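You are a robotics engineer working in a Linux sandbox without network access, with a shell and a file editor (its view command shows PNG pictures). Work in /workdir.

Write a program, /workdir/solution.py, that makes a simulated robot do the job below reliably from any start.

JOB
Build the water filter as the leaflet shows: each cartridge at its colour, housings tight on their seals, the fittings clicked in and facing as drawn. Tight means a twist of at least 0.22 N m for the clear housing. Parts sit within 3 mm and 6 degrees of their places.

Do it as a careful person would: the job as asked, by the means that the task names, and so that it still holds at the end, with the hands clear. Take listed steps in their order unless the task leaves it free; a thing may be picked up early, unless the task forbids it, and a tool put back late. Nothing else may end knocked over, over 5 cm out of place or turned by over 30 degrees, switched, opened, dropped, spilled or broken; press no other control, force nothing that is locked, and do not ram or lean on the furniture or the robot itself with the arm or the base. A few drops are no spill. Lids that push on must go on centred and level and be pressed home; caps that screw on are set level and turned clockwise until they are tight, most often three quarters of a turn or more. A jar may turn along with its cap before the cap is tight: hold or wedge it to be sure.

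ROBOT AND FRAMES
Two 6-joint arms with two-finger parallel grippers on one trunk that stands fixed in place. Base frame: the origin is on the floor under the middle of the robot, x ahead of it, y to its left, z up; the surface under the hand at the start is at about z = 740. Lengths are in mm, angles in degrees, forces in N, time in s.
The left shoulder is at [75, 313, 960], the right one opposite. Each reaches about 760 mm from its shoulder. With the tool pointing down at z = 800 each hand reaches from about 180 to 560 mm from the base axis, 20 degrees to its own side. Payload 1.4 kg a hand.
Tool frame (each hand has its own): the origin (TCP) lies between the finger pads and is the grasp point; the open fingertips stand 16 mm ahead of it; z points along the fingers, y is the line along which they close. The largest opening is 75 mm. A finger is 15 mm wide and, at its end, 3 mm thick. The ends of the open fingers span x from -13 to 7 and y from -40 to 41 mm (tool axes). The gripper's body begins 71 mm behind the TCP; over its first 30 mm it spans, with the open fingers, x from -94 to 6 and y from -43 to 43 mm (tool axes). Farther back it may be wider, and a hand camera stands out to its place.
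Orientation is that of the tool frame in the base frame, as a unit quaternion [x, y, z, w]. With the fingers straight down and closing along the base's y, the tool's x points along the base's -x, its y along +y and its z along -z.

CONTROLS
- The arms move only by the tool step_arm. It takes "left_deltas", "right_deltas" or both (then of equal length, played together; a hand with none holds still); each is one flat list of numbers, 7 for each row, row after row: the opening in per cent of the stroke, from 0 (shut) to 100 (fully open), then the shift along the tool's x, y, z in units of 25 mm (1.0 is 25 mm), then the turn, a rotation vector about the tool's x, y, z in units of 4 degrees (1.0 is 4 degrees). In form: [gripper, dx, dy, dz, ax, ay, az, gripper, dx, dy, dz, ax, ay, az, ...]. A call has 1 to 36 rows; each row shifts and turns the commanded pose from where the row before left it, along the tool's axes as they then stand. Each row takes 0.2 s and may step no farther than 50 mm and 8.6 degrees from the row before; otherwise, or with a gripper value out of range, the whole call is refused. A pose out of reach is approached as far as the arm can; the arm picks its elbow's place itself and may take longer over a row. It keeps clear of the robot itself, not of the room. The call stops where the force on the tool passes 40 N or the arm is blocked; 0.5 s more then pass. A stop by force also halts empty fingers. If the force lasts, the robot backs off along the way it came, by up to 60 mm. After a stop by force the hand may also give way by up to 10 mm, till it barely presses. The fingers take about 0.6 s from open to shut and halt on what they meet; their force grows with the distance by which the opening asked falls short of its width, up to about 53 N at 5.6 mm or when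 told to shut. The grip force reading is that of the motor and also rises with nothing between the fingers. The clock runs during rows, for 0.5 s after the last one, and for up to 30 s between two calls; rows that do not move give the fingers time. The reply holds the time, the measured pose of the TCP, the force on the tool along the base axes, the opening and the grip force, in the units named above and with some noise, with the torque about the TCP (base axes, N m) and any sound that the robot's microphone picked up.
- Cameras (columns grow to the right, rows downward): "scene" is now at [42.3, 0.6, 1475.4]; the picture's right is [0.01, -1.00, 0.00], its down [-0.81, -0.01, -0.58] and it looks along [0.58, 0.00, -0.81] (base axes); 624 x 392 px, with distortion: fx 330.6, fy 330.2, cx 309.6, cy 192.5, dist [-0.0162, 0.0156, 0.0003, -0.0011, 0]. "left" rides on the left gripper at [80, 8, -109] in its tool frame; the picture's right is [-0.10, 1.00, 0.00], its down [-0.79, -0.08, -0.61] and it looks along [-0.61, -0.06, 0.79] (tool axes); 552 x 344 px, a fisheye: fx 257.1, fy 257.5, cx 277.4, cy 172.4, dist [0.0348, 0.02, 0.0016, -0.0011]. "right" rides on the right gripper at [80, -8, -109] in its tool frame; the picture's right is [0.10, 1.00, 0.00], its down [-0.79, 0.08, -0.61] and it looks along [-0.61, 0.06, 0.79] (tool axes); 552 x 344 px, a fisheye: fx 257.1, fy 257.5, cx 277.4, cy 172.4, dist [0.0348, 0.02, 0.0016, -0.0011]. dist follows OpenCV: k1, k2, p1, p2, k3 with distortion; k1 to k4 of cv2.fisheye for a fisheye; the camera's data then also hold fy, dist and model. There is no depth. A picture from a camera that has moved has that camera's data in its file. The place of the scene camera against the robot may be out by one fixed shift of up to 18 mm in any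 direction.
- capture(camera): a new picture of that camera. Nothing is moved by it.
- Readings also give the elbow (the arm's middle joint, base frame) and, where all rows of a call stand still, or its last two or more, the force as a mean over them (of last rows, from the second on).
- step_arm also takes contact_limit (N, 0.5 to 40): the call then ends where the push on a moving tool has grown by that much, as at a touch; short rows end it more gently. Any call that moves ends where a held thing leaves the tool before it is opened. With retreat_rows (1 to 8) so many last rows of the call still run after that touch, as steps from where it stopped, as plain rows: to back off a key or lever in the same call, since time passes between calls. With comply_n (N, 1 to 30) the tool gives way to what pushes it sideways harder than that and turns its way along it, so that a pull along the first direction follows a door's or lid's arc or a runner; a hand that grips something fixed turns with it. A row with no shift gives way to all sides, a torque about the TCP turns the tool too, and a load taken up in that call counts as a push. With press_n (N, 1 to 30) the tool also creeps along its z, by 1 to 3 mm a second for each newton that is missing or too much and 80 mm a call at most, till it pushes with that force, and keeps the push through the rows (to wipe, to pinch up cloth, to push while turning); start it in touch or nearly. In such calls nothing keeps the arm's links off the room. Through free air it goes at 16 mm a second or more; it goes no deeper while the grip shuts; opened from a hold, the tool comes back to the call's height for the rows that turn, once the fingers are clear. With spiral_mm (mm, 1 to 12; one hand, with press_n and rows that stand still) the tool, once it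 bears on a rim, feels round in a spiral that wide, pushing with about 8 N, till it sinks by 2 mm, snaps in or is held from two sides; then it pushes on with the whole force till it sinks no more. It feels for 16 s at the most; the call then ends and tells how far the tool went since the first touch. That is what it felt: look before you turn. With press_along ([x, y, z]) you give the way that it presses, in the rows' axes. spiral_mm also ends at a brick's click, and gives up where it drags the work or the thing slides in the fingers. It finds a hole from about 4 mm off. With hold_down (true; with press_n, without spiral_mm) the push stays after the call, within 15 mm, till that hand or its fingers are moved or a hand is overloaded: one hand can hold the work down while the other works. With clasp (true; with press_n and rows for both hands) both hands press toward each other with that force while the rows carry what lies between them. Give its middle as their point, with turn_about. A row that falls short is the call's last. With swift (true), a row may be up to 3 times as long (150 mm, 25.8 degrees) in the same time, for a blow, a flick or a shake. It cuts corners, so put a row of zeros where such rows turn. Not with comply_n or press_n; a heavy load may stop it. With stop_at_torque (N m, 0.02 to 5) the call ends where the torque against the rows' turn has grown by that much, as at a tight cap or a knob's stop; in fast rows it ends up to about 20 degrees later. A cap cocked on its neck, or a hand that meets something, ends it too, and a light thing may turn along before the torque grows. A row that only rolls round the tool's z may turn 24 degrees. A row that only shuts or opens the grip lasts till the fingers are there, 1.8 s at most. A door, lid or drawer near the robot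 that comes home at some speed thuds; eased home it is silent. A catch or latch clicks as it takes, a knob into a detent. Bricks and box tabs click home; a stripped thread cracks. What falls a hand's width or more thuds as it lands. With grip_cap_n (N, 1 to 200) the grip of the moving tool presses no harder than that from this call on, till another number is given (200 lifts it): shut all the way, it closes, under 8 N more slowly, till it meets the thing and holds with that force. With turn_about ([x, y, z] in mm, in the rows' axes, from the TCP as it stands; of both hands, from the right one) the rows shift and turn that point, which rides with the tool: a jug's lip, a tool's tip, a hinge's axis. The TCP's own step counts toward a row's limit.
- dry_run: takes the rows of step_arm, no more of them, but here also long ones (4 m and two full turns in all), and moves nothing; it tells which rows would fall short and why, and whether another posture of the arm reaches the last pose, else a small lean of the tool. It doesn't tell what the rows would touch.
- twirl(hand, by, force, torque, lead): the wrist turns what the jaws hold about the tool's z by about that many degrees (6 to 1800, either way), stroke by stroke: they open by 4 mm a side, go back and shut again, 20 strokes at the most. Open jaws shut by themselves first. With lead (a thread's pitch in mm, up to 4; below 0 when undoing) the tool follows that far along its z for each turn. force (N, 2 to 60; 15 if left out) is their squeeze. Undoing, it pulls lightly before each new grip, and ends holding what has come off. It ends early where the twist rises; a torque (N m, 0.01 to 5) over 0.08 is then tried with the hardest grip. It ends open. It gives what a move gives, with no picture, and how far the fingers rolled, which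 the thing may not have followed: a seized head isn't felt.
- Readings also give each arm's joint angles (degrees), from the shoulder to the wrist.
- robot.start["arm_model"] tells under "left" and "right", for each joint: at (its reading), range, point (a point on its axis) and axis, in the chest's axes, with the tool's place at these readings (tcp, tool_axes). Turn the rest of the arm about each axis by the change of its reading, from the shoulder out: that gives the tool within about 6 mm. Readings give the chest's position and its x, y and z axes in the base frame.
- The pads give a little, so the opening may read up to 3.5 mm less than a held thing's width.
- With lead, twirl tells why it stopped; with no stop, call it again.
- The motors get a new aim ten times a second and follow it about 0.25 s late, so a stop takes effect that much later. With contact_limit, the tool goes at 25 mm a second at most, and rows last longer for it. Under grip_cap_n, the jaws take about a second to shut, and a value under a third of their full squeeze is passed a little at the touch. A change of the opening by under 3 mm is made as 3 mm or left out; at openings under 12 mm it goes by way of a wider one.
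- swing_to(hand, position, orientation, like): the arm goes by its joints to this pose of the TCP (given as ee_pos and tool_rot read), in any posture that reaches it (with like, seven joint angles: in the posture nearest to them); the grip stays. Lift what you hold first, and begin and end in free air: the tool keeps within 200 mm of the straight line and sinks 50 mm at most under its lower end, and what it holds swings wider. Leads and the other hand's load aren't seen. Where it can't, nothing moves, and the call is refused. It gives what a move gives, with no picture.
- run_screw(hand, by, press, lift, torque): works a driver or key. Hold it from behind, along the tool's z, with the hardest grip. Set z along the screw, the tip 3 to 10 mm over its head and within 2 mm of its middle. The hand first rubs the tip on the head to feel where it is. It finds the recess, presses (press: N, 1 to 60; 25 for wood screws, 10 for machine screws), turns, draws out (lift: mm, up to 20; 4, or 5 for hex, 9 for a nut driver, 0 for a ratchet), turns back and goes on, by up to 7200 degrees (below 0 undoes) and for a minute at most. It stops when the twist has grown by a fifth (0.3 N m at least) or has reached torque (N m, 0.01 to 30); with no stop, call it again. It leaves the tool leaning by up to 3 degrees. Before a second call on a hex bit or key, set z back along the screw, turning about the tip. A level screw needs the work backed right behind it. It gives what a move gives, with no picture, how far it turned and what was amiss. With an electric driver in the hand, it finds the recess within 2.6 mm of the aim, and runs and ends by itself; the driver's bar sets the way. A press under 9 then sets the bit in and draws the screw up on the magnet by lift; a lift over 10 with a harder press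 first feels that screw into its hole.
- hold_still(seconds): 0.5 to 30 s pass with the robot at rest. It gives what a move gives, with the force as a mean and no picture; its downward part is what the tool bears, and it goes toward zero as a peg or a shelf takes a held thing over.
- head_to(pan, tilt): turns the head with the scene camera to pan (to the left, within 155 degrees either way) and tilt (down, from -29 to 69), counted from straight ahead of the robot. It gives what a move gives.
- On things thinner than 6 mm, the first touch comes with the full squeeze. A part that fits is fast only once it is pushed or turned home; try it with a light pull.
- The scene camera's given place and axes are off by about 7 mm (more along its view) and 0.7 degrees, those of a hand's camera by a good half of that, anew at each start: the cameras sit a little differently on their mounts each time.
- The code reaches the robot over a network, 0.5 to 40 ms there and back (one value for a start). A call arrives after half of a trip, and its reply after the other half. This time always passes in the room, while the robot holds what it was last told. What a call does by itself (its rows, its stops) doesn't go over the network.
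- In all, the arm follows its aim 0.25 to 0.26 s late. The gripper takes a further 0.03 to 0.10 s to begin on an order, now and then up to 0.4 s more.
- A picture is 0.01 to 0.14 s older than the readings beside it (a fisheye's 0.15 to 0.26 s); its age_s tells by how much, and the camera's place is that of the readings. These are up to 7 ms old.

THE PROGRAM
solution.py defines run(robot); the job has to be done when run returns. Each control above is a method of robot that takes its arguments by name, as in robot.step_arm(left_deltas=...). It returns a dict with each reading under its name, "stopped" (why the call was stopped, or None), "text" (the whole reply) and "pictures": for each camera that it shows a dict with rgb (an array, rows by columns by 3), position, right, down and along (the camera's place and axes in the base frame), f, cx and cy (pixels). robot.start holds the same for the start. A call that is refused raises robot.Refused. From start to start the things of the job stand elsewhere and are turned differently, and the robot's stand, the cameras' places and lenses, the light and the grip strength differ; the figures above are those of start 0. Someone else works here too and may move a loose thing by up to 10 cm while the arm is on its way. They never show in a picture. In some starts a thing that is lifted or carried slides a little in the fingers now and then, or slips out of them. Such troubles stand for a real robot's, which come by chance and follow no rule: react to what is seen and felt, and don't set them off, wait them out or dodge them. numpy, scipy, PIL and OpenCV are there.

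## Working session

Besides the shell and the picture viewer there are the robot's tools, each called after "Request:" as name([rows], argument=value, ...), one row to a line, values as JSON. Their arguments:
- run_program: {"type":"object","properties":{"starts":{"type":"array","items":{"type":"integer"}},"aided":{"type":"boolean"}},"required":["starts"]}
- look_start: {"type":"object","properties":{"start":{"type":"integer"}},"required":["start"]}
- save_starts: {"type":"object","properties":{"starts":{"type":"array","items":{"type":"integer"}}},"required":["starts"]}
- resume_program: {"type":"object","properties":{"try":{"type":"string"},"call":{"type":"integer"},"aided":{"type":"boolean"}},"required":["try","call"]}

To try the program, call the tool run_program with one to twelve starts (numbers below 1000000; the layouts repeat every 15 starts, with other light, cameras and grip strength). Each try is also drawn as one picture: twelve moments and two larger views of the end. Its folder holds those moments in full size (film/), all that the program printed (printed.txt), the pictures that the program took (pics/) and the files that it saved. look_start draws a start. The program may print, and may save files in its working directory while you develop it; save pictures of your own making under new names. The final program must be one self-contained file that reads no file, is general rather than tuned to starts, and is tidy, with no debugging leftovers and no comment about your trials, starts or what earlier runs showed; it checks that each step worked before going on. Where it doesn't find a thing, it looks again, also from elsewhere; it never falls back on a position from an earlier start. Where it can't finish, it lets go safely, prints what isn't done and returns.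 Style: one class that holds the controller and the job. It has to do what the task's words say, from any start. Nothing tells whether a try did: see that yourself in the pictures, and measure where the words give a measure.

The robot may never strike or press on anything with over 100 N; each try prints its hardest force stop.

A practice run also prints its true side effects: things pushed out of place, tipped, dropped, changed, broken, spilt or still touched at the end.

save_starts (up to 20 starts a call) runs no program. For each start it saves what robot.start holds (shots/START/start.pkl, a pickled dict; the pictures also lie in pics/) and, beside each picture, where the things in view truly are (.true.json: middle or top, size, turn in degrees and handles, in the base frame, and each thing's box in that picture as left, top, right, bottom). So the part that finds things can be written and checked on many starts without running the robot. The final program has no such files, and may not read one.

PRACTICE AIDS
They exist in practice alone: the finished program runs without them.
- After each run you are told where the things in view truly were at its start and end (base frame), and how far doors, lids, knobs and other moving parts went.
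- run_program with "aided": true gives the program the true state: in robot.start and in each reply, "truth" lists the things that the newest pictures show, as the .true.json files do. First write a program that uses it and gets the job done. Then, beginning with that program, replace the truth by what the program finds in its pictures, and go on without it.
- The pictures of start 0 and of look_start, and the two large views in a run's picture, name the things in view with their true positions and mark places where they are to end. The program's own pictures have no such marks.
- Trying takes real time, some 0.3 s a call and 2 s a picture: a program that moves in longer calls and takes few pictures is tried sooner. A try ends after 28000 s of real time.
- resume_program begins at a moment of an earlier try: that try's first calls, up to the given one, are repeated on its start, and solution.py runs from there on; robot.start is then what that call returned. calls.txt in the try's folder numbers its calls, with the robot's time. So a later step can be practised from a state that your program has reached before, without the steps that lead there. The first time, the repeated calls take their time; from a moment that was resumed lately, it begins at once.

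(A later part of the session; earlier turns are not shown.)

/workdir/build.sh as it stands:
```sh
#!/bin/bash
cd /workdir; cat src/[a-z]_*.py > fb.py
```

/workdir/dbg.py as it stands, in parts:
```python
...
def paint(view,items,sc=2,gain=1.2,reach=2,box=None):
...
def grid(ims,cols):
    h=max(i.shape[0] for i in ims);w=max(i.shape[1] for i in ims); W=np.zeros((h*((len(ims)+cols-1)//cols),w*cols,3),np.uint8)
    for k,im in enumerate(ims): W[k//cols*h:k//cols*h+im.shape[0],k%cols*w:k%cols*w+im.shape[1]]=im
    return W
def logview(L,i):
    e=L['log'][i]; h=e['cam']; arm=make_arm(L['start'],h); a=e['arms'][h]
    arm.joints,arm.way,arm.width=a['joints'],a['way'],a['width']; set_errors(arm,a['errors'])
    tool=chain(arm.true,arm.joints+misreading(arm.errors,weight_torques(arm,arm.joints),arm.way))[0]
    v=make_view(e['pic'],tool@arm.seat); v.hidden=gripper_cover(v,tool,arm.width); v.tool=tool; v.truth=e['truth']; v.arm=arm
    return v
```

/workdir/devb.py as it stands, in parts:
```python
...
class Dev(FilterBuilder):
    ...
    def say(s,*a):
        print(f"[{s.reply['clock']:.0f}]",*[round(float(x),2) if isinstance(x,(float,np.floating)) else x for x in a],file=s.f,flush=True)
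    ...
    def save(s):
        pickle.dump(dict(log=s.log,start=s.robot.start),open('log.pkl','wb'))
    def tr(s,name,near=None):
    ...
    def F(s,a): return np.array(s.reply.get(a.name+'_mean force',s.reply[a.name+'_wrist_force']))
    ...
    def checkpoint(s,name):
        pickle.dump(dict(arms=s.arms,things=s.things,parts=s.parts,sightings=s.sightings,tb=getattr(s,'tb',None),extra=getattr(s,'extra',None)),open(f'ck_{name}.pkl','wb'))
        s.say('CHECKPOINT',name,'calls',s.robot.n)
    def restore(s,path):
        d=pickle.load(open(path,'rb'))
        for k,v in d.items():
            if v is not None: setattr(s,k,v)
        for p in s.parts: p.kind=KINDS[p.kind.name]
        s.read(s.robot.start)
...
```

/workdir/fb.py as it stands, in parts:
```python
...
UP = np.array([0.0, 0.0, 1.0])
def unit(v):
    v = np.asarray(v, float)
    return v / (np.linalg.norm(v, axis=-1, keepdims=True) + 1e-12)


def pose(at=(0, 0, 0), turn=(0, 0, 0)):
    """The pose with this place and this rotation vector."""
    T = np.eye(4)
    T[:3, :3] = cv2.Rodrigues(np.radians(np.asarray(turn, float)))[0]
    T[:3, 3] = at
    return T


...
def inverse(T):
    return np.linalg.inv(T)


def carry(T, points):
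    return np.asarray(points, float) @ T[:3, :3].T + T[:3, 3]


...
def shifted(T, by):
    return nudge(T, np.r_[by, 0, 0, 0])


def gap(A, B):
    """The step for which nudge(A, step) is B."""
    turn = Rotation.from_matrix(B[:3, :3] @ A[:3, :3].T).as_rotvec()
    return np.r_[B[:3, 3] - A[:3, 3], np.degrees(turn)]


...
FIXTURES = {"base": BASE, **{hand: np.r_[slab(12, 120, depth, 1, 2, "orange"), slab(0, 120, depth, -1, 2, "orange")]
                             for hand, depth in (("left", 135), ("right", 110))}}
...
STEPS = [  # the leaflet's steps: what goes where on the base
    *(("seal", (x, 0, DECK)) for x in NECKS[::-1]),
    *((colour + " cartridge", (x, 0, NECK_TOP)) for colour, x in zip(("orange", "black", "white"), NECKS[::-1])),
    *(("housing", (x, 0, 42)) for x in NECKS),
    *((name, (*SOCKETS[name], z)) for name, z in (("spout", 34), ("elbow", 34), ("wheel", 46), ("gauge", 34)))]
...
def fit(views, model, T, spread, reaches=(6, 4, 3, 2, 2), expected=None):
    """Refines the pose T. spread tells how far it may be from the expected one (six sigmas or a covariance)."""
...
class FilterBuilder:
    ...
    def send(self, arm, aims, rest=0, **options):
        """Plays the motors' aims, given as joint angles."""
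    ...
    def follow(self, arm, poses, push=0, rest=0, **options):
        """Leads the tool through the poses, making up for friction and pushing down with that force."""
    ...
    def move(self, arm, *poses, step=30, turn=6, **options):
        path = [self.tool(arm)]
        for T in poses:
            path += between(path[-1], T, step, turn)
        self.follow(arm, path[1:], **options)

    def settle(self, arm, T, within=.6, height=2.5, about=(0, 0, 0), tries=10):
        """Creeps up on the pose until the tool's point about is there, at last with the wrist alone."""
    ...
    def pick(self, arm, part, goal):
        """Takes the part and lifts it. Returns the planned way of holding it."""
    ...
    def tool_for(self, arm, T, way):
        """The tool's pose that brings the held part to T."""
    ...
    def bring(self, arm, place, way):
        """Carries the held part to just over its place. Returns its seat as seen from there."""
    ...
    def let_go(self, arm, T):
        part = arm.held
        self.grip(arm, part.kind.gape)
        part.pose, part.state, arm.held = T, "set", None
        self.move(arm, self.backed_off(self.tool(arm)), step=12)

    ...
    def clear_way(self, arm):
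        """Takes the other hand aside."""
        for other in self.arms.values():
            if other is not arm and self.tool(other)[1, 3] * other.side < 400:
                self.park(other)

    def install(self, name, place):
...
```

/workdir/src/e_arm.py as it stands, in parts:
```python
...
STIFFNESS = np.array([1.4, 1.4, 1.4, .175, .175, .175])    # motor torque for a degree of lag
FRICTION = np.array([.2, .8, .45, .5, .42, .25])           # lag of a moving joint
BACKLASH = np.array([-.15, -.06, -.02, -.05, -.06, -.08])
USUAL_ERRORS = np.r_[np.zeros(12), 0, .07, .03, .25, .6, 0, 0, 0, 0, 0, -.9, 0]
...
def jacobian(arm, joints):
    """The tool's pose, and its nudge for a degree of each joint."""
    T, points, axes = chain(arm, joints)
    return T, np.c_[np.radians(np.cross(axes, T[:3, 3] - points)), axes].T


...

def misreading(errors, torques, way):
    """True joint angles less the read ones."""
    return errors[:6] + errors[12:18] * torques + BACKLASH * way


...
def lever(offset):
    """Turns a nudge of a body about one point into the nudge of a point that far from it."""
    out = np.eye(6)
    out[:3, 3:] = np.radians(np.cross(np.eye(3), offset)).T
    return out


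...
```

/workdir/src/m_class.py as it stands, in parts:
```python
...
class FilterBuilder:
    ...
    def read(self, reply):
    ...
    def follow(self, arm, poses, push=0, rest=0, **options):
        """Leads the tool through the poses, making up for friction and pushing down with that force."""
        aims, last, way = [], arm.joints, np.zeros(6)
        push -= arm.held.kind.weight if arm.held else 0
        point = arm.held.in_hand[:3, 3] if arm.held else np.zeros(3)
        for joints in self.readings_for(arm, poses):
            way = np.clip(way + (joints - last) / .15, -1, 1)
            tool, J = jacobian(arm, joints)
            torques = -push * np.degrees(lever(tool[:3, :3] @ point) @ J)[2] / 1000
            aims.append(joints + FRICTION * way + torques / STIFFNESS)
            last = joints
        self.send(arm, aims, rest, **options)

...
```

```bash
cd /workdir && ls runs/035_start7/v*.png | tr '\n' ' '; python3 - <<'E'
from dbg import *
import glob
L=pickle.load(open('runs/035_start7/log.pkl','rb'))
ims=[]
for f in ('v011_locate','v012_held','v013_hover'):
    im=cv2.imread(f'runs/035_start7/{f}.png'); ims.append(cv2.resize(im[220:620,380:720],None,fx=1.5,fy=1.5,interpolation=cv2.INTER_CUBIC))
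cv2.imwrite('tmp/m.png',grid(ims,3))
for e in L['log'][10:]: print([(t['name'],t['centre'],t['size'],t['foot_top_z'],t['yaw'],t['tilt']) for t in e['truth'] if 'wheel' in t['name'] or 'base' in t['name']])
E
```

```text
runs/035_start7/v000_locate.png runs/035_start7/v001_locate.png runs/035_start7/v002_held.png runs/035_start7/v003_held.png runs/035_start7/v003_hover.png runs/035_start7/v004_after.png runs/035_start7/v005_locate.png runs/035_start7/v006_locate.png runs/035_start7/v007_held.png runs/035_start7/v008_held.png runs/035_start7/v008_hover.png runs/035_start7/v009_after.png runs/035_start7/v010_locate.png runs/035_start7/v011_locate.png runs/035_start7/v012_held.png runs/035_start7/v013_held.png runs/035_start7/v013_hover.png [('filter base', [513.0, 5.0, 770.0], [380.0, 110.0, 60.0], [740.0, 800.0], -85.0, 0), ('tap wheel', [409.0, -407.0, 765.0], [34.0, 34.0, 25.0], [752.0, 777.0], -92.0, 0)]
[('filter base', [513.0, 5.0, 770.0], [380.0, 110.0, 60.0], [740.0, 800.0], -85.0, 0), ('tap wheel', [409.0, -407.0, 765.0], [34.0, 34.0, 25.0], [752.0, 777.0], -92.0, 0)]
[('filter base', [513.0, 5.0, 770.0], [380.0, 110.0, 60.0], [740.0, 800.0], -85.0, 0), ('tap wheel', [408.0, -404.0, 795.0], [34.0, 34.0, 25.0], [782.0, 807.0], -93.0, 1)]
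[('filter base', [513.0, 5.0, 770.0], [380.0, 110.0, 60.0], [740.0, 800.0], -85.0, 0), ('tap wheel', [505.0, -157.0, 824.0], [34.0, 34.0, 25.0], [811.0, 836.0], -58.0, 0)]
```

View /workdir/tmp/m.png

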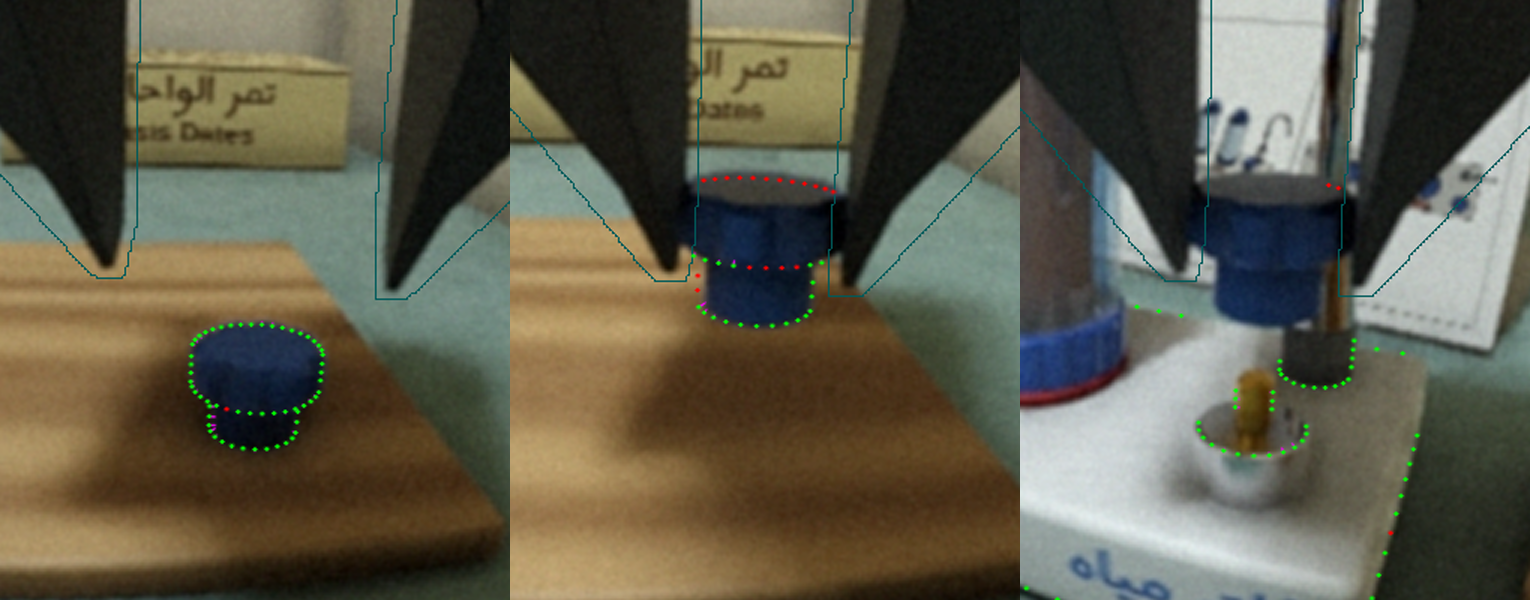

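```bash
cd /workdir && cat > solution.py <<'E'
import sys; sys.path.insert(0,'/workdir')
from devb import *
def run(robot):
    d=Dev(robot); d.restore('/workdir/runs/035_start7/ck_10.pkl'); d.robot.n=750
    try:
        name,at=STEPS[11]; place=pose(at); kind=KINDS[name]; arm=d.arms['right']; d.clear_way(arm)
        part=d.part('wheel'); way=d.pick(arm,part,d.things['base']@place); seat=d.bring(arm,place,way)
        d.extra=(way,seat); d.checkpoint('hover')
        for dv in (1,-6,-1,-4.5,-2.6):
            S=seat@pose((0,dv,0))
            tool=d.tool_for(arm,shifted(S,14*UP),way)
            d.move(arm,shifted(d.tool(arm),6*UP),step=3); d.move(arm,tool,step=3)
            miss=d.settle(arm,tool,.4,2,part.in_hand[:3,3])
            here=lambda:(inverse(seat)@d.tool(arm)@part.in_hand)[:3,3].round(1)
            d.say('over',dv,here(),d.tr('wheel'))
            d.move(arm,shifted(tool,-5*UP),step=1,rest=1); d.say('  down',here(),d.F(arm))
            for f in (2,4,7):
                d.follow(arm,[d.tool(arm)],push=f,rest=2); d.say('  push',f,here(),d.F(arm),d.tr('wheel'),d.heard)
            if here()[2]<5: break
            d.send(arm,[arm.joints])
        for f in (9,11,13):
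            d.follow(arm,[d.tool(arm)],push=f,rest=2); d.say('  push',f,here(),d.F(arm),d.tr('wheel'),d.heard,arm.aim-arm.joints)
    except Exception: d.say(traceback.format_exc()[-300:])
    finally: d.save()
E
```

```text
(no output)
```

Request:
resume_program(try="035_start7", call=750, aided=true)

```text
start 7: the program ran to its end; ended at 1155 s after 93 calls; force stops 0; side effects: wf wheel is still touched; picture: runs/036_start7/film.png
truly, at the start (base frame, mm): filter base middle [513.0, 5.0, 770.0], turned -84.0 degrees; red seal middle [355.0, 423.0, 762.0], turned -87.0 degrees; sediment cartridge middle [543.0, 349.0, 802.0], turned -87.0 degrees; red seal middle [360.0, 340.0, 762.0], turned -87.0 degrees; carbon cartridge middle [548.0, 265.0, 802.0], turned -87.0 degrees; red seal middle [364.0, 256.0, 762.0], turned -87.0 degrees; mineral cartridge middle [539.0, 433.0, 802.0], turned -87.0 degrees; clear housing middle [535.0, -257.0, 819.0], turned -92.0 degrees; clear housing middle [532.0, -341.0, 819.0], turned -92.0 degrees; clear housing middle [529.0, -425.0, 819.0], turned -92.0 degrees; inlet elbow middle [448.0, 403.0, 776.0], turned -87.0 degrees; pressure gauge middle [454.0, 294.0, 787.0], turned -87.0 degrees; swan-neck spout middle [413.0, -306.0, 827.0], turned -92.0 degrees; tap wheel middle [409.0, -407.0, 764.0], turned -92.0 degrees; housing board middle [472.0, -339.0, 754.0], turned -92.0 degrees; cartridge board middle [451.0, 344.0, 754.0], turned -87.0 degrees
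truly, at the end (base frame, mm): filter base middle [513.0, 5.0, 770.0], turned -85.0 degrees; red seal middle [505.0, 89.0, 774.0], turned -135.0 degrees; sediment cartridge middle [505.0, 89.0, 836.0], turned -120.0 degrees; red seal middle [513.0, 4.0, 774.0], turned -129.0 degrees; carbon cartridge middle [513.0, 4.0, 836.0], turned -115.0 degrees; red seal middle [521.0, -80.0, 774.0], turned -118.0 degrees; mineral cartridge middle [521.0, -80.0, 836.0], turned -142.0 degrees; clear housing middle [505.0, 89.0, 843.0], turned -47.0 degrees; clear housing middle [513.0, 5.0, 843.0], turned -66.0 degrees; clear housing middle [521.0, -80.0, 843.0], turned -59.0 degrees; inlet elbow middle [527.0, 175.0, 796.0], turned -86.0 degrees; pressure gauge middle [454.0, 293.0, 787.0], turned -87.0 degrees; swan-neck spout middle [559.0, -178.0, 848.0], turned -88.0 degrees; tap wheel middle [500.0, -157.0, 800.0], turned -57.0 degrees; housing board middle [472.0, -339.0, 754.0], turned -92.0 degrees; cartridge board middle [452.0, 343.0, 754.0], turned -87.0 degrees
```

```bash
cd /workdir && cat $(ls -d runs/* | tail -1)/out.txt | grep -v regrip | cut -c1-220
```

```text
[1066] locate wheel 0.74 [-1.67  0.55 -0.57 -0.04  0.06 -0.  ]
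[1066] plan wheel namespace(cost=np.float64(11.393285981324727), pitch=40, pick=np.float64(-18.433365839636117), put=np.float64(17.308720769656567))
[1072] locate wheel 0.63 [-0.94 -0.01  3.23 -0.1  -0.02  0.  ]
[1081] gripped 0.34 [ 1.81 -0.35  0.24 -0.44 -0.46 -0.05] 32.5 54.3
[1084] in hand 0.37 37 [-0.4   0.71 -1.05  0.17  0.04 -0.  ] 32.5
[1090] in hand 0.34 37 [ 0.41 -1.04 -0.04 -0.29 -0.1   0.  ] 32.5
[1090] base 0.65 178 [-0.74 -0.31  0.91  0.02 -0.01 -0.07]
[1090] CHECKPOINT hover calls 782
[1094] over 1 [-0.3  0.8 14.2] [([157.7, -21.8, 74.0], 0, 29)]
[1096]   down [-0.1  2.2 10.9] [-0.1 -1.3  1.5]
[1097]   push 2 [ 0.2  2.  11. ] [0.6  0.35 1.41] [([157.8, -20.8, 71.0], 1, 29)] 
[1098]   push 4 [ 0.3  1.3 10.3] [-0.24 -0.12  4.11] [([157.8, -20.8, 71.0], 1, 29)] 
[1099]   push 7 [-0.7  0.7  9.3] [ 1.14 -0.25  6.66] [([157.8, -20.8, 71.0], 1, 29)] 
[1111] over -6 [ 0.1 -6.5 12.5] [([159.1, -29.0, 72.0], 0, 29)]
[1113]   down [ 0.8 -5.6 10.9] [-0.8  0.1  1.4]
[1114]   push 2 [ 1.5 -5.8 10.8] [1.19 0.18 0.91] [([159.1, -29.0, 70.0], 0, 29)] 
[1115]   push 4 [ 1.3 -6.3 10.1] [0.95 0.15 3.09] [([159.1, -29.0, 70.0], 0, 29)] 
[1116]   push 7 [ 1.4 -6.9  8.8] [1.46 0.1  4.63] [([159.1, -29.0, 70.0], 0, 29)] 
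[1120] over -1 [ 0.  -1.3 14.1] [([158.5, -23.9, 73.0], 0, 29)]
[1122]   down [-0.9 -0.1 11. ] [-0.1  0.2  1.9]
[1123]   push 2 [-1.1 -0.4 11. ] [0.57 0.05 1.87] [([158.6, -22.9, 71.0], 1, 29)] 
[1124]   push 4 [-0.8 -1.1 10.1] [0.37 0.43 3.57] [([158.6, -22.9, 71.0], 1, 29)] 
[1125]   push 7 [-1.3 -1.6  9.2] [0.33 0.65 5.92] [([158.6, -22.9, 71.0], 1, 29)] 
[1135] over -4.5 [ 0.2 -4.7 13.1] [([158.2, -27.9, 73.0], 1, 29)]
[1137]   down [-0.3 -4.9 10.6] [-0.7 -1.6  0. ]
[1138]   push 2 [-0.9 -5.4 10.4] [0.99 0.28 1.27] [([158.2, -27.9, 70.0], 1, 29)] 
[1139]   push 4 [-0.4 -5.7  9.7] [0.63 0.22 2.6 ] [([158.2, -27.9, 70.0], 1, 29)] 
[1140]   push 7 [-0.1 -7.   8.2] [1.65 0.12 4.75] [([160.2, -28.1, 69.0], 0, 28)] 
[1146] over -2.6 [ 0.2 -2.6 12.9] [([159.4, -25.0, 73.0], 1, 28)]
[1147]   down [ 1.1 -3.5  8.5] [-2.2 -0.7  0.8]
[1148]   push 2 [ 1.7 -4.5  7.8] [1.44 0.72 0.56] [([160.3, -27.1, 68.0], 0, 28)] 
[1150]   push 4 [ 1.8 -5.   7.4] [1.81 1.25 1.15] [([160.3, -27.1, 67.0], 0, 28)] 
[1151]   push 7 [ 1.  -6.   6.4] [3.72 1.15 1.93] [([160.3, -27.1, 67.0], 0, 28)] 
[1153]   push 9 [ 1.9 -6.5  4.2] [4.2  1.45 2.39] [([160.3, -27.1, 66.0], 0, 28)]  [ 0.17  2.4   2.    7.02  0.29 -0.04]
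[1154]   push 11 [ 2.4 -8.  -2.8] [3.07 1.78 4.74] [([160.3, -27.1, 60.0], 0, 28)]  [ 0.    2.44  2.53  8.83  0.12 -0.06]
[1155]   push 13 [ 2.4 -8.2 -4.1] [2.59 0.98 9.89] [([160.3, -27.1, 60.0], 0, 28)]  [-0.01  3.92  2.94  9.85  0.15 -0.07]
```

```bash
cd /workdir && python3 - <<'E'
p='src/m_class.py'; s=open(p).read()
s=s.replace('''            tool, J = jacobian(arm, joints)
            torques = -push * np.degrees(lever(tool[:3, :3] @ point) @ J)[2] / 1000
            aims.append(joints + FRICTION * way + torques / STIFFNESS)
''','''            aims.append(joints + FRICTION * way + pushing_lag(arm, joints, point, push))
''')
open(p,'w').write(s)
p='src/e_arm.py'; s=open(p).read()
s=s.replace('''def misreading(''','''def pushing_lag(arm, joints, point, force):
    """The joints' lag with which the tool's point pushes down, leaning ahead where the wrist is too weak."""
    tool, J = jacobian(arm, joints)
    per_newton = np.degrees(lever(tool[:3, :3] @ point) @ J)[:3] / 1000 / STIFFNESS
    down, ahead = -force * per_newton[2], unit(tool[:3, 2] * (1, 1, 0)) @ per_newton
    return down + ahead * max(0, down[3] - WRIST_LAG) / max(-ahead[3], .3)


def misreading(''').replace('''BACKLASH =''','''WRIST_LAG = 8.5                                            # with more, the arm counts as blocked
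BACKLASH =''')
open(p,'w').write(s)
E
./build.sh; cat > solution.py <<'E'
import sys; sys.path.insert(0,'/workdir')
from devb import *
def run(robot):
    d=Dev(robot); d.restore('/workdir/runs/036_start7/ck_hover.pkl'); d.robot.n=782
    try:
        arm=d.arms['right']; way,seat=d.extra; part=arm.held
        d.say({k:v[:3,3] for k,v in d.things.items()})
        for dv in (-4,):
            S=seat@pose((1,dv,0))
            tool=d.tool_for(arm,shifted(S,14*UP),way)
            d.move(arm,tool,step=3)
            miss=d.settle(arm,tool,.4,2,part.in_hand[:3,3])
            here=lambda:(inverse(seat)@d.tool(arm)@part.in_hand)[:3,3].round(1)
            d.say('over',dv,here(),d.tr('wheel'))
            d.move(arm,shifted(tool,-5*UP),step=1,rest=1); d.say('  down',here(),d.F(arm))
        for f in (2,4,7,10,13,16,19,22,25,28):
            d.follow(arm,[d.tool(arm)],push=f,rest=2); d.say('  push',f,here(),d.F(arm),d.tr('wheel'),d.heard,arm.aim-arm.joints)
            if d.heard: break
        d.send(arm,[arm.joints],rest=1); d.let_go(arm,seat); d.say(d.tr('wheel'))
        name,at=STEPS[12]; d.install(name,pose(at))
    except Exception: d.say(traceback.format_exc()[-300:])
    finally: d.save()
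E
```

```text
(no output)
```

Request:
resume_program(try="036_start7", call=782, aided=true)

```text
start 7: the program ran to its end; ended at 1163 s after 66 calls; force stops 0; side effects: none; picture: runs/037_start7/film.png
truly, at the start (base frame, mm): filter base middle [513.0, 5.0, 770.0], turned -84.0 degrees; red seal middle [355.0, 423.0, 762.0], turned -87.0 degrees; sediment cartridge middle [543.0, 349.0, 802.0], turned -87.0 degrees; red seal middle [360.0, 340.0, 762.0], turned -87.0 degrees; carbon cartridge middle [548.0, 265.0, 802.0], turned -87.0 degrees; red seal middle [364.0, 256.0, 762.0], turned -87.0 degrees; mineral cartridge middle [539.0, 433.0, 802.0], turned -87.0 degrees; clear housing middle [535.0, -257.0, 819.0], turned -92.0 degrees; clear housing middle [532.0, -341.0, 819.0], turned -92.0 degrees; clear housing middle [529.0, -425.0, 819.0], turned -92.0 degrees; inlet elbow middle [448.0, 403.0, 776.0], turned -87.0 degrees; pressure gauge middle [454.0, 294.0, 787.0], turned -87.0 degrees; swan-neck spout middle [413.0, -306.0, 827.0], turned -92.0 degrees; tap wheel middle [409.0, -407.0, 764.0], turned -92.0 degrees; housing board middle [472.0, -339.0, 754.0], turned -92.0 degrees; cartridge board middle [451.0, 344.0, 754.0], turned -87.0 degrees
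truly, at the end (base frame, mm): filter base middle [513.0, 5.0, 770.0], turned -85.0 degrees; red seal middle [505.0, 89.0, 774.0], turned -135.0 degrees; sediment cartridge middle [505.0, 89.0, 836.0], turned -120.0 degrees; red seal middle [513.0, 4.0, 774.0], turned -129.0 degrees; carbon cartridge middle [513.0, 4.0, 836.0], turned -115.0 degrees; red seal middle [521.0, -80.0, 774.0], turned -118.0 degrees; mineral cartridge middle [521.0, -80.0, 836.0], turned -142.0 degrees; clear housing middle [505.0, 89.0, 843.0], turned -47.0 degrees; clear housing middle [513.0, 5.0, 843.0], turned -66.0 degrees; clear housing middle [521.0, -80.0, 843.0], turned -59.0 degrees; inlet elbow middle [527.0, 175.0, 796.0], turned -86.0 degrees; pressure gauge middle [470.0, 161.0, 807.0], turned -84.0 degrees; swan-neck spout middle [559.0, -178.0, 848.0], turned -88.0 degrees; tap wheel middle [500.0, -157.0, 799.0], turned -57.0 degrees; cartridge board middle [452.0, 343.0, 754.0], turned -87.0 degrees; housing board middle [472.0, -339.0, 754.0], turned -92.0 degrees
```

```bash
cd /workdir && cat $(ls -d runs/* | tail -1)/out.txt | grep -v regrip | cut -c1-220
```

```text
[1090] {'base': array([509.99,  -2.42, 740.88]), 'left': array([456.9 , 336.91, 740.15]), 'right': array([ 465.15, -345.59,  740.15])}
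[1095] over -4 [ 0.9 -3.8 14.7] [([159.3, -27.0, 74.0], 0, 29)]
[1097]   down [ 0.6 -3.9  8.8] [ 0.3 -0.5  0.4]
[1098]   push 2 [ 0.7 -4.4  8.5] [-0.1  -0.56  1.63] [([160.3, -27.1, 68.0], 0, 29)]  [ 0.02  0.67  0.43  1.56  0.07 -0.02]
[1100]   push 4 [ 1.1 -5.   7.7] [ 0.48 -0.29  2.77] [([160.3, -27.1, 68.0], 0, 29)]  [ 0.02  1.24  0.91  3.08  0.05 -0.02]
[1101]   push 7 [ 2.3 -5.3  6.9] [1.5  0.4  5.21] [([160.3, -27.1, 68.0], 0, 29)]  [ 0.14  2.16  1.61  5.45  0.08 -0.03]
[1102]   push 10 [ 2.9 -6.9  2.5] [3.68 1.24 4.17] [([160.3, -27.1, 65.0], 0, 29)]  [0.01 2.67 2.06 8.19 0.13 0.05]
[1103]   push 13 [ 3.1 -7.6 -3.4] [2.52 0.7  8.54] [([160.3, -27.1, 60.0], 0, 29)]  [-0.    3.09  2.49  9.32  0.15 -0.06]
[1104]   push 16 [ 2.4 -7.6 -4.4] [ 0.14 -0.22 13.37] [([160.3, -27.1, 60.0], 0, 29)]  [-0.07  4.59  2.7   8.89  0.16 -0.16]
[1105]   push 19 [ 2.7 -7.6 -5.2] [-2.4  -0.51 16.95] [([160.3, -27.1, 59.0], 1, 29)]  [0.04 5.32 2.92 8.73 0.19 0.03]
[1106]   push 22 [ 1.9 -7.5 -6.1] [-2.62 -1.71 18.94] [([160.3, -27.1, 59.0], 0, 29)] snap [-0.1   5.99  3.13  8.79  0.11 -0.18]
[1110] [([160.3, -27.1, 59.0], 0, 28)]
[1121] locate gauge 0.82 [-2.16 -0.9  -0.55  0.01  0.28  0.19]
[1121] plan gauge namespace(cost=np.float64(4.693768464641334), pitch=40, pick=np.float64(-2.0732587644685183), put=np.float64(-19.57607875769087))
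[1126] locate gauge 0.86 [-0.89  0.15  3.35 -0.06 -0.21  0.34]
[1135] gripped 0.52 [ 0.47 -0.54 -0.55  0.11 -0.22 -0.14] 38.9 53.6
[1138] in hand 0.78 44 [ 2.97 -0.24 -0.89 -0.15 -0.77 -0.14] 38.9
[1143] in hand 0.9 44 [ 0.66  0.12 -0.14 -0.02 -0.17 -0.04] 38.9
[1143] base 0.71 107 [ 0.85 -0.74  0.24 -0.03  0.08 -0.12]
[1149] over (0, 0) 0.28 3.2 [([-159.2, -29.2, 82.0], 1, 1)]
[1152] down 0 -10.8 [ 0.3 -0.2  0.2] [([-159.2, -29.2, 69.0], 1, 1)]
[1153] seated 0.14 [-1.8  1.   9.3] [([-159.1, -28.2, 68.0], 1, 1)]
[1154] push 8 [-0.57 -0.39 -0.2  -0.    0.16 -0.1 ] [-1.09  0.76  8.09] [([-159.1, -28.2, 68.0], 1, 1)] 
[1155] push 12 [-0.83  0.27 -0.85  0.01  0.21 -0.03] [-0.31  0.25 11.64] [([-159.1, -28.2, 68.0], 1, 1)] 
[1156] push 16 [-2.12  1.3  -1.98  0.11  0.65  0.01] [-1.18  0.17 14.3 ] [([-159.1, -28.2, 68.0], 1, 1)] 
[1157] push 20 [-2.46  1.58 -2.43  0.19  0.64  0.04] [-1.37 -0.59 17.34] [([-159.1, -28.2, 68.0], 1, 1)] 
[1158] push 24 [-2.62  2.32 -3.51  0.3   0.65  0.14] [-5.27  1.21 20.16] [([-159.2, -29.2, 67.0], 0, 1)] snap
[1163] DONE gauge [([-159.2, -29.2, 67.0], 0, 1)] snap
```

```bash
cd /workdir && cat > t32.py <<'E'
from dbg import *
ck=pickle.load(open('runs/035_start7/ck_10.pkl','rb'))
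ims=[]
for run,pairs in (('035_start7',((0,1),(5,6),(10,11))),('036_start7',((0,1),)),('037_start7',((0,1),))):
    L=pickle.load(open(f'runs/{run}/log.pkl','rb'))
    for i,j in pairs:
        vs=[logview(L,i),logview(L,j),logview(L,j+1)]; h=vs[0].arm.name; B=ck['things'][h]; o=[]
        for v in vs:
            f=fit([v],FIXTURES[h],B,(5,5,4,.5,.5,1),(8,6,4,3,2,2))
            P=carry(B,(0,-20,25)); 
            sd=np.sqrt(np.diag(np.linalg.inv(f.information*4+np.diag(np.array([5,5,4,.5,.5,1.])**-2))))
            print(run,h,v.arm.joints[1:4].round(),'share %.2f n %d'%(f.share,f.count),gap(B,f.pose),'sd',sd[:3])
            if v is vs[1]: ims.append(cv2.resize(paint(v,[(FIXTURES[h],f.pose)]),None,fx=.45,fy=.45,interpolation=cv2.INTER_AREA))
        print()
cv2.imwrite('tmp/m.png',grid(ims,3))
E
python3 t32.py
```

```text
035_start7 right [22. 83. 73.] share 0.96 n 102 [-2.61 -1.64 -0.29 -0.34  0.63 -0.14] sd [0.15 0.17 0.3 ]
035_start7 right [ -1. 120.  34.] share 0.94 n 82 [-1.82 -0.8   0.87  0.02 -0.08  0.01] sd [0.6  0.17 0.21]
035_start7 right [  6. 119.  28.] share 0.92 n 77 [-1.55 -2.39  1.29 -0.11 -0.04 -0.28] sd [0.63 0.18 0.2 ]

035_start7 left [40. 63. 79.] share 0.97 n 70 [-2.88  0.71 -0.66 -0.05  0.03  0.18] sd [0.49 0.17 0.31]
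035_start7 left [ 16. 122.  15.] share 0.84 n 72 [-1.97  0.15  1.01 -0.02 -0.11  0.03] sd [0.86 0.18 0.2 ]
035_start7 left [ 23. 117.  12.] share 0.71 n 67 [-1.21  0.3   0.65 -0.08 -0.07  0.21] sd [0.81 0.38 0.34]

035_start7 right [25. 83. 70.] share 0.95 n 102 [-0.65  0.5   0.43  0.18  0.42  0.05] sd [0.15 0.15 0.31]
035_start7 right [  2. 150. -14.] share 0.92 n 108 [-1.37 -0.7   2.71 -0.26 -0.26  0.19] sd [0.19 0.2  0.1 ]
035_start7 right [ 12. 144. -17.] share 0.77 n 95 [-1.57 -2.08  3.07 -0.35 -0.39  0.01] sd [0.2  0.29 0.16]

036_start7 right [24. 83. 70.] share 0.94 n 102 [-1.39  0.08 -0.36  0.23  0.53  0.09] sd [0.15 0.15 0.31]
036_start7 right [  2. 150. -14.] share 0.92 n 108 [-0.96 -1.49  3.02 -0.14 -0.33  0.11] sd [0.19 0.2  0.1 ]
036_start7 right [ 11. 144. -17.] share 0.79 n 97 [-1.54 -1.44  2.91 -0.32 -0.35  0.09] sd [0.2  0.29 0.16]

037_start7 left [38. 63. 81.] share 0.97 n 76 [-2.93 -0.92 -0.57 -0.08  0.06  0.1 ] sd [0.41 0.17 0.3 ]
037_start7 left [  8. 135.  -0.] share 0.88 n 78 [-1.5  -0.71  1.02  0.01 -0.09 -0.04] sd [0.66 0.21 0.15]
037_start7 left [ 16. 131.  -4.] share 0.90 n 76 [-1.34 -1.81  0.3  -0.12 -0.12 -0.08] sd [0.61 0.23 0.13]
```

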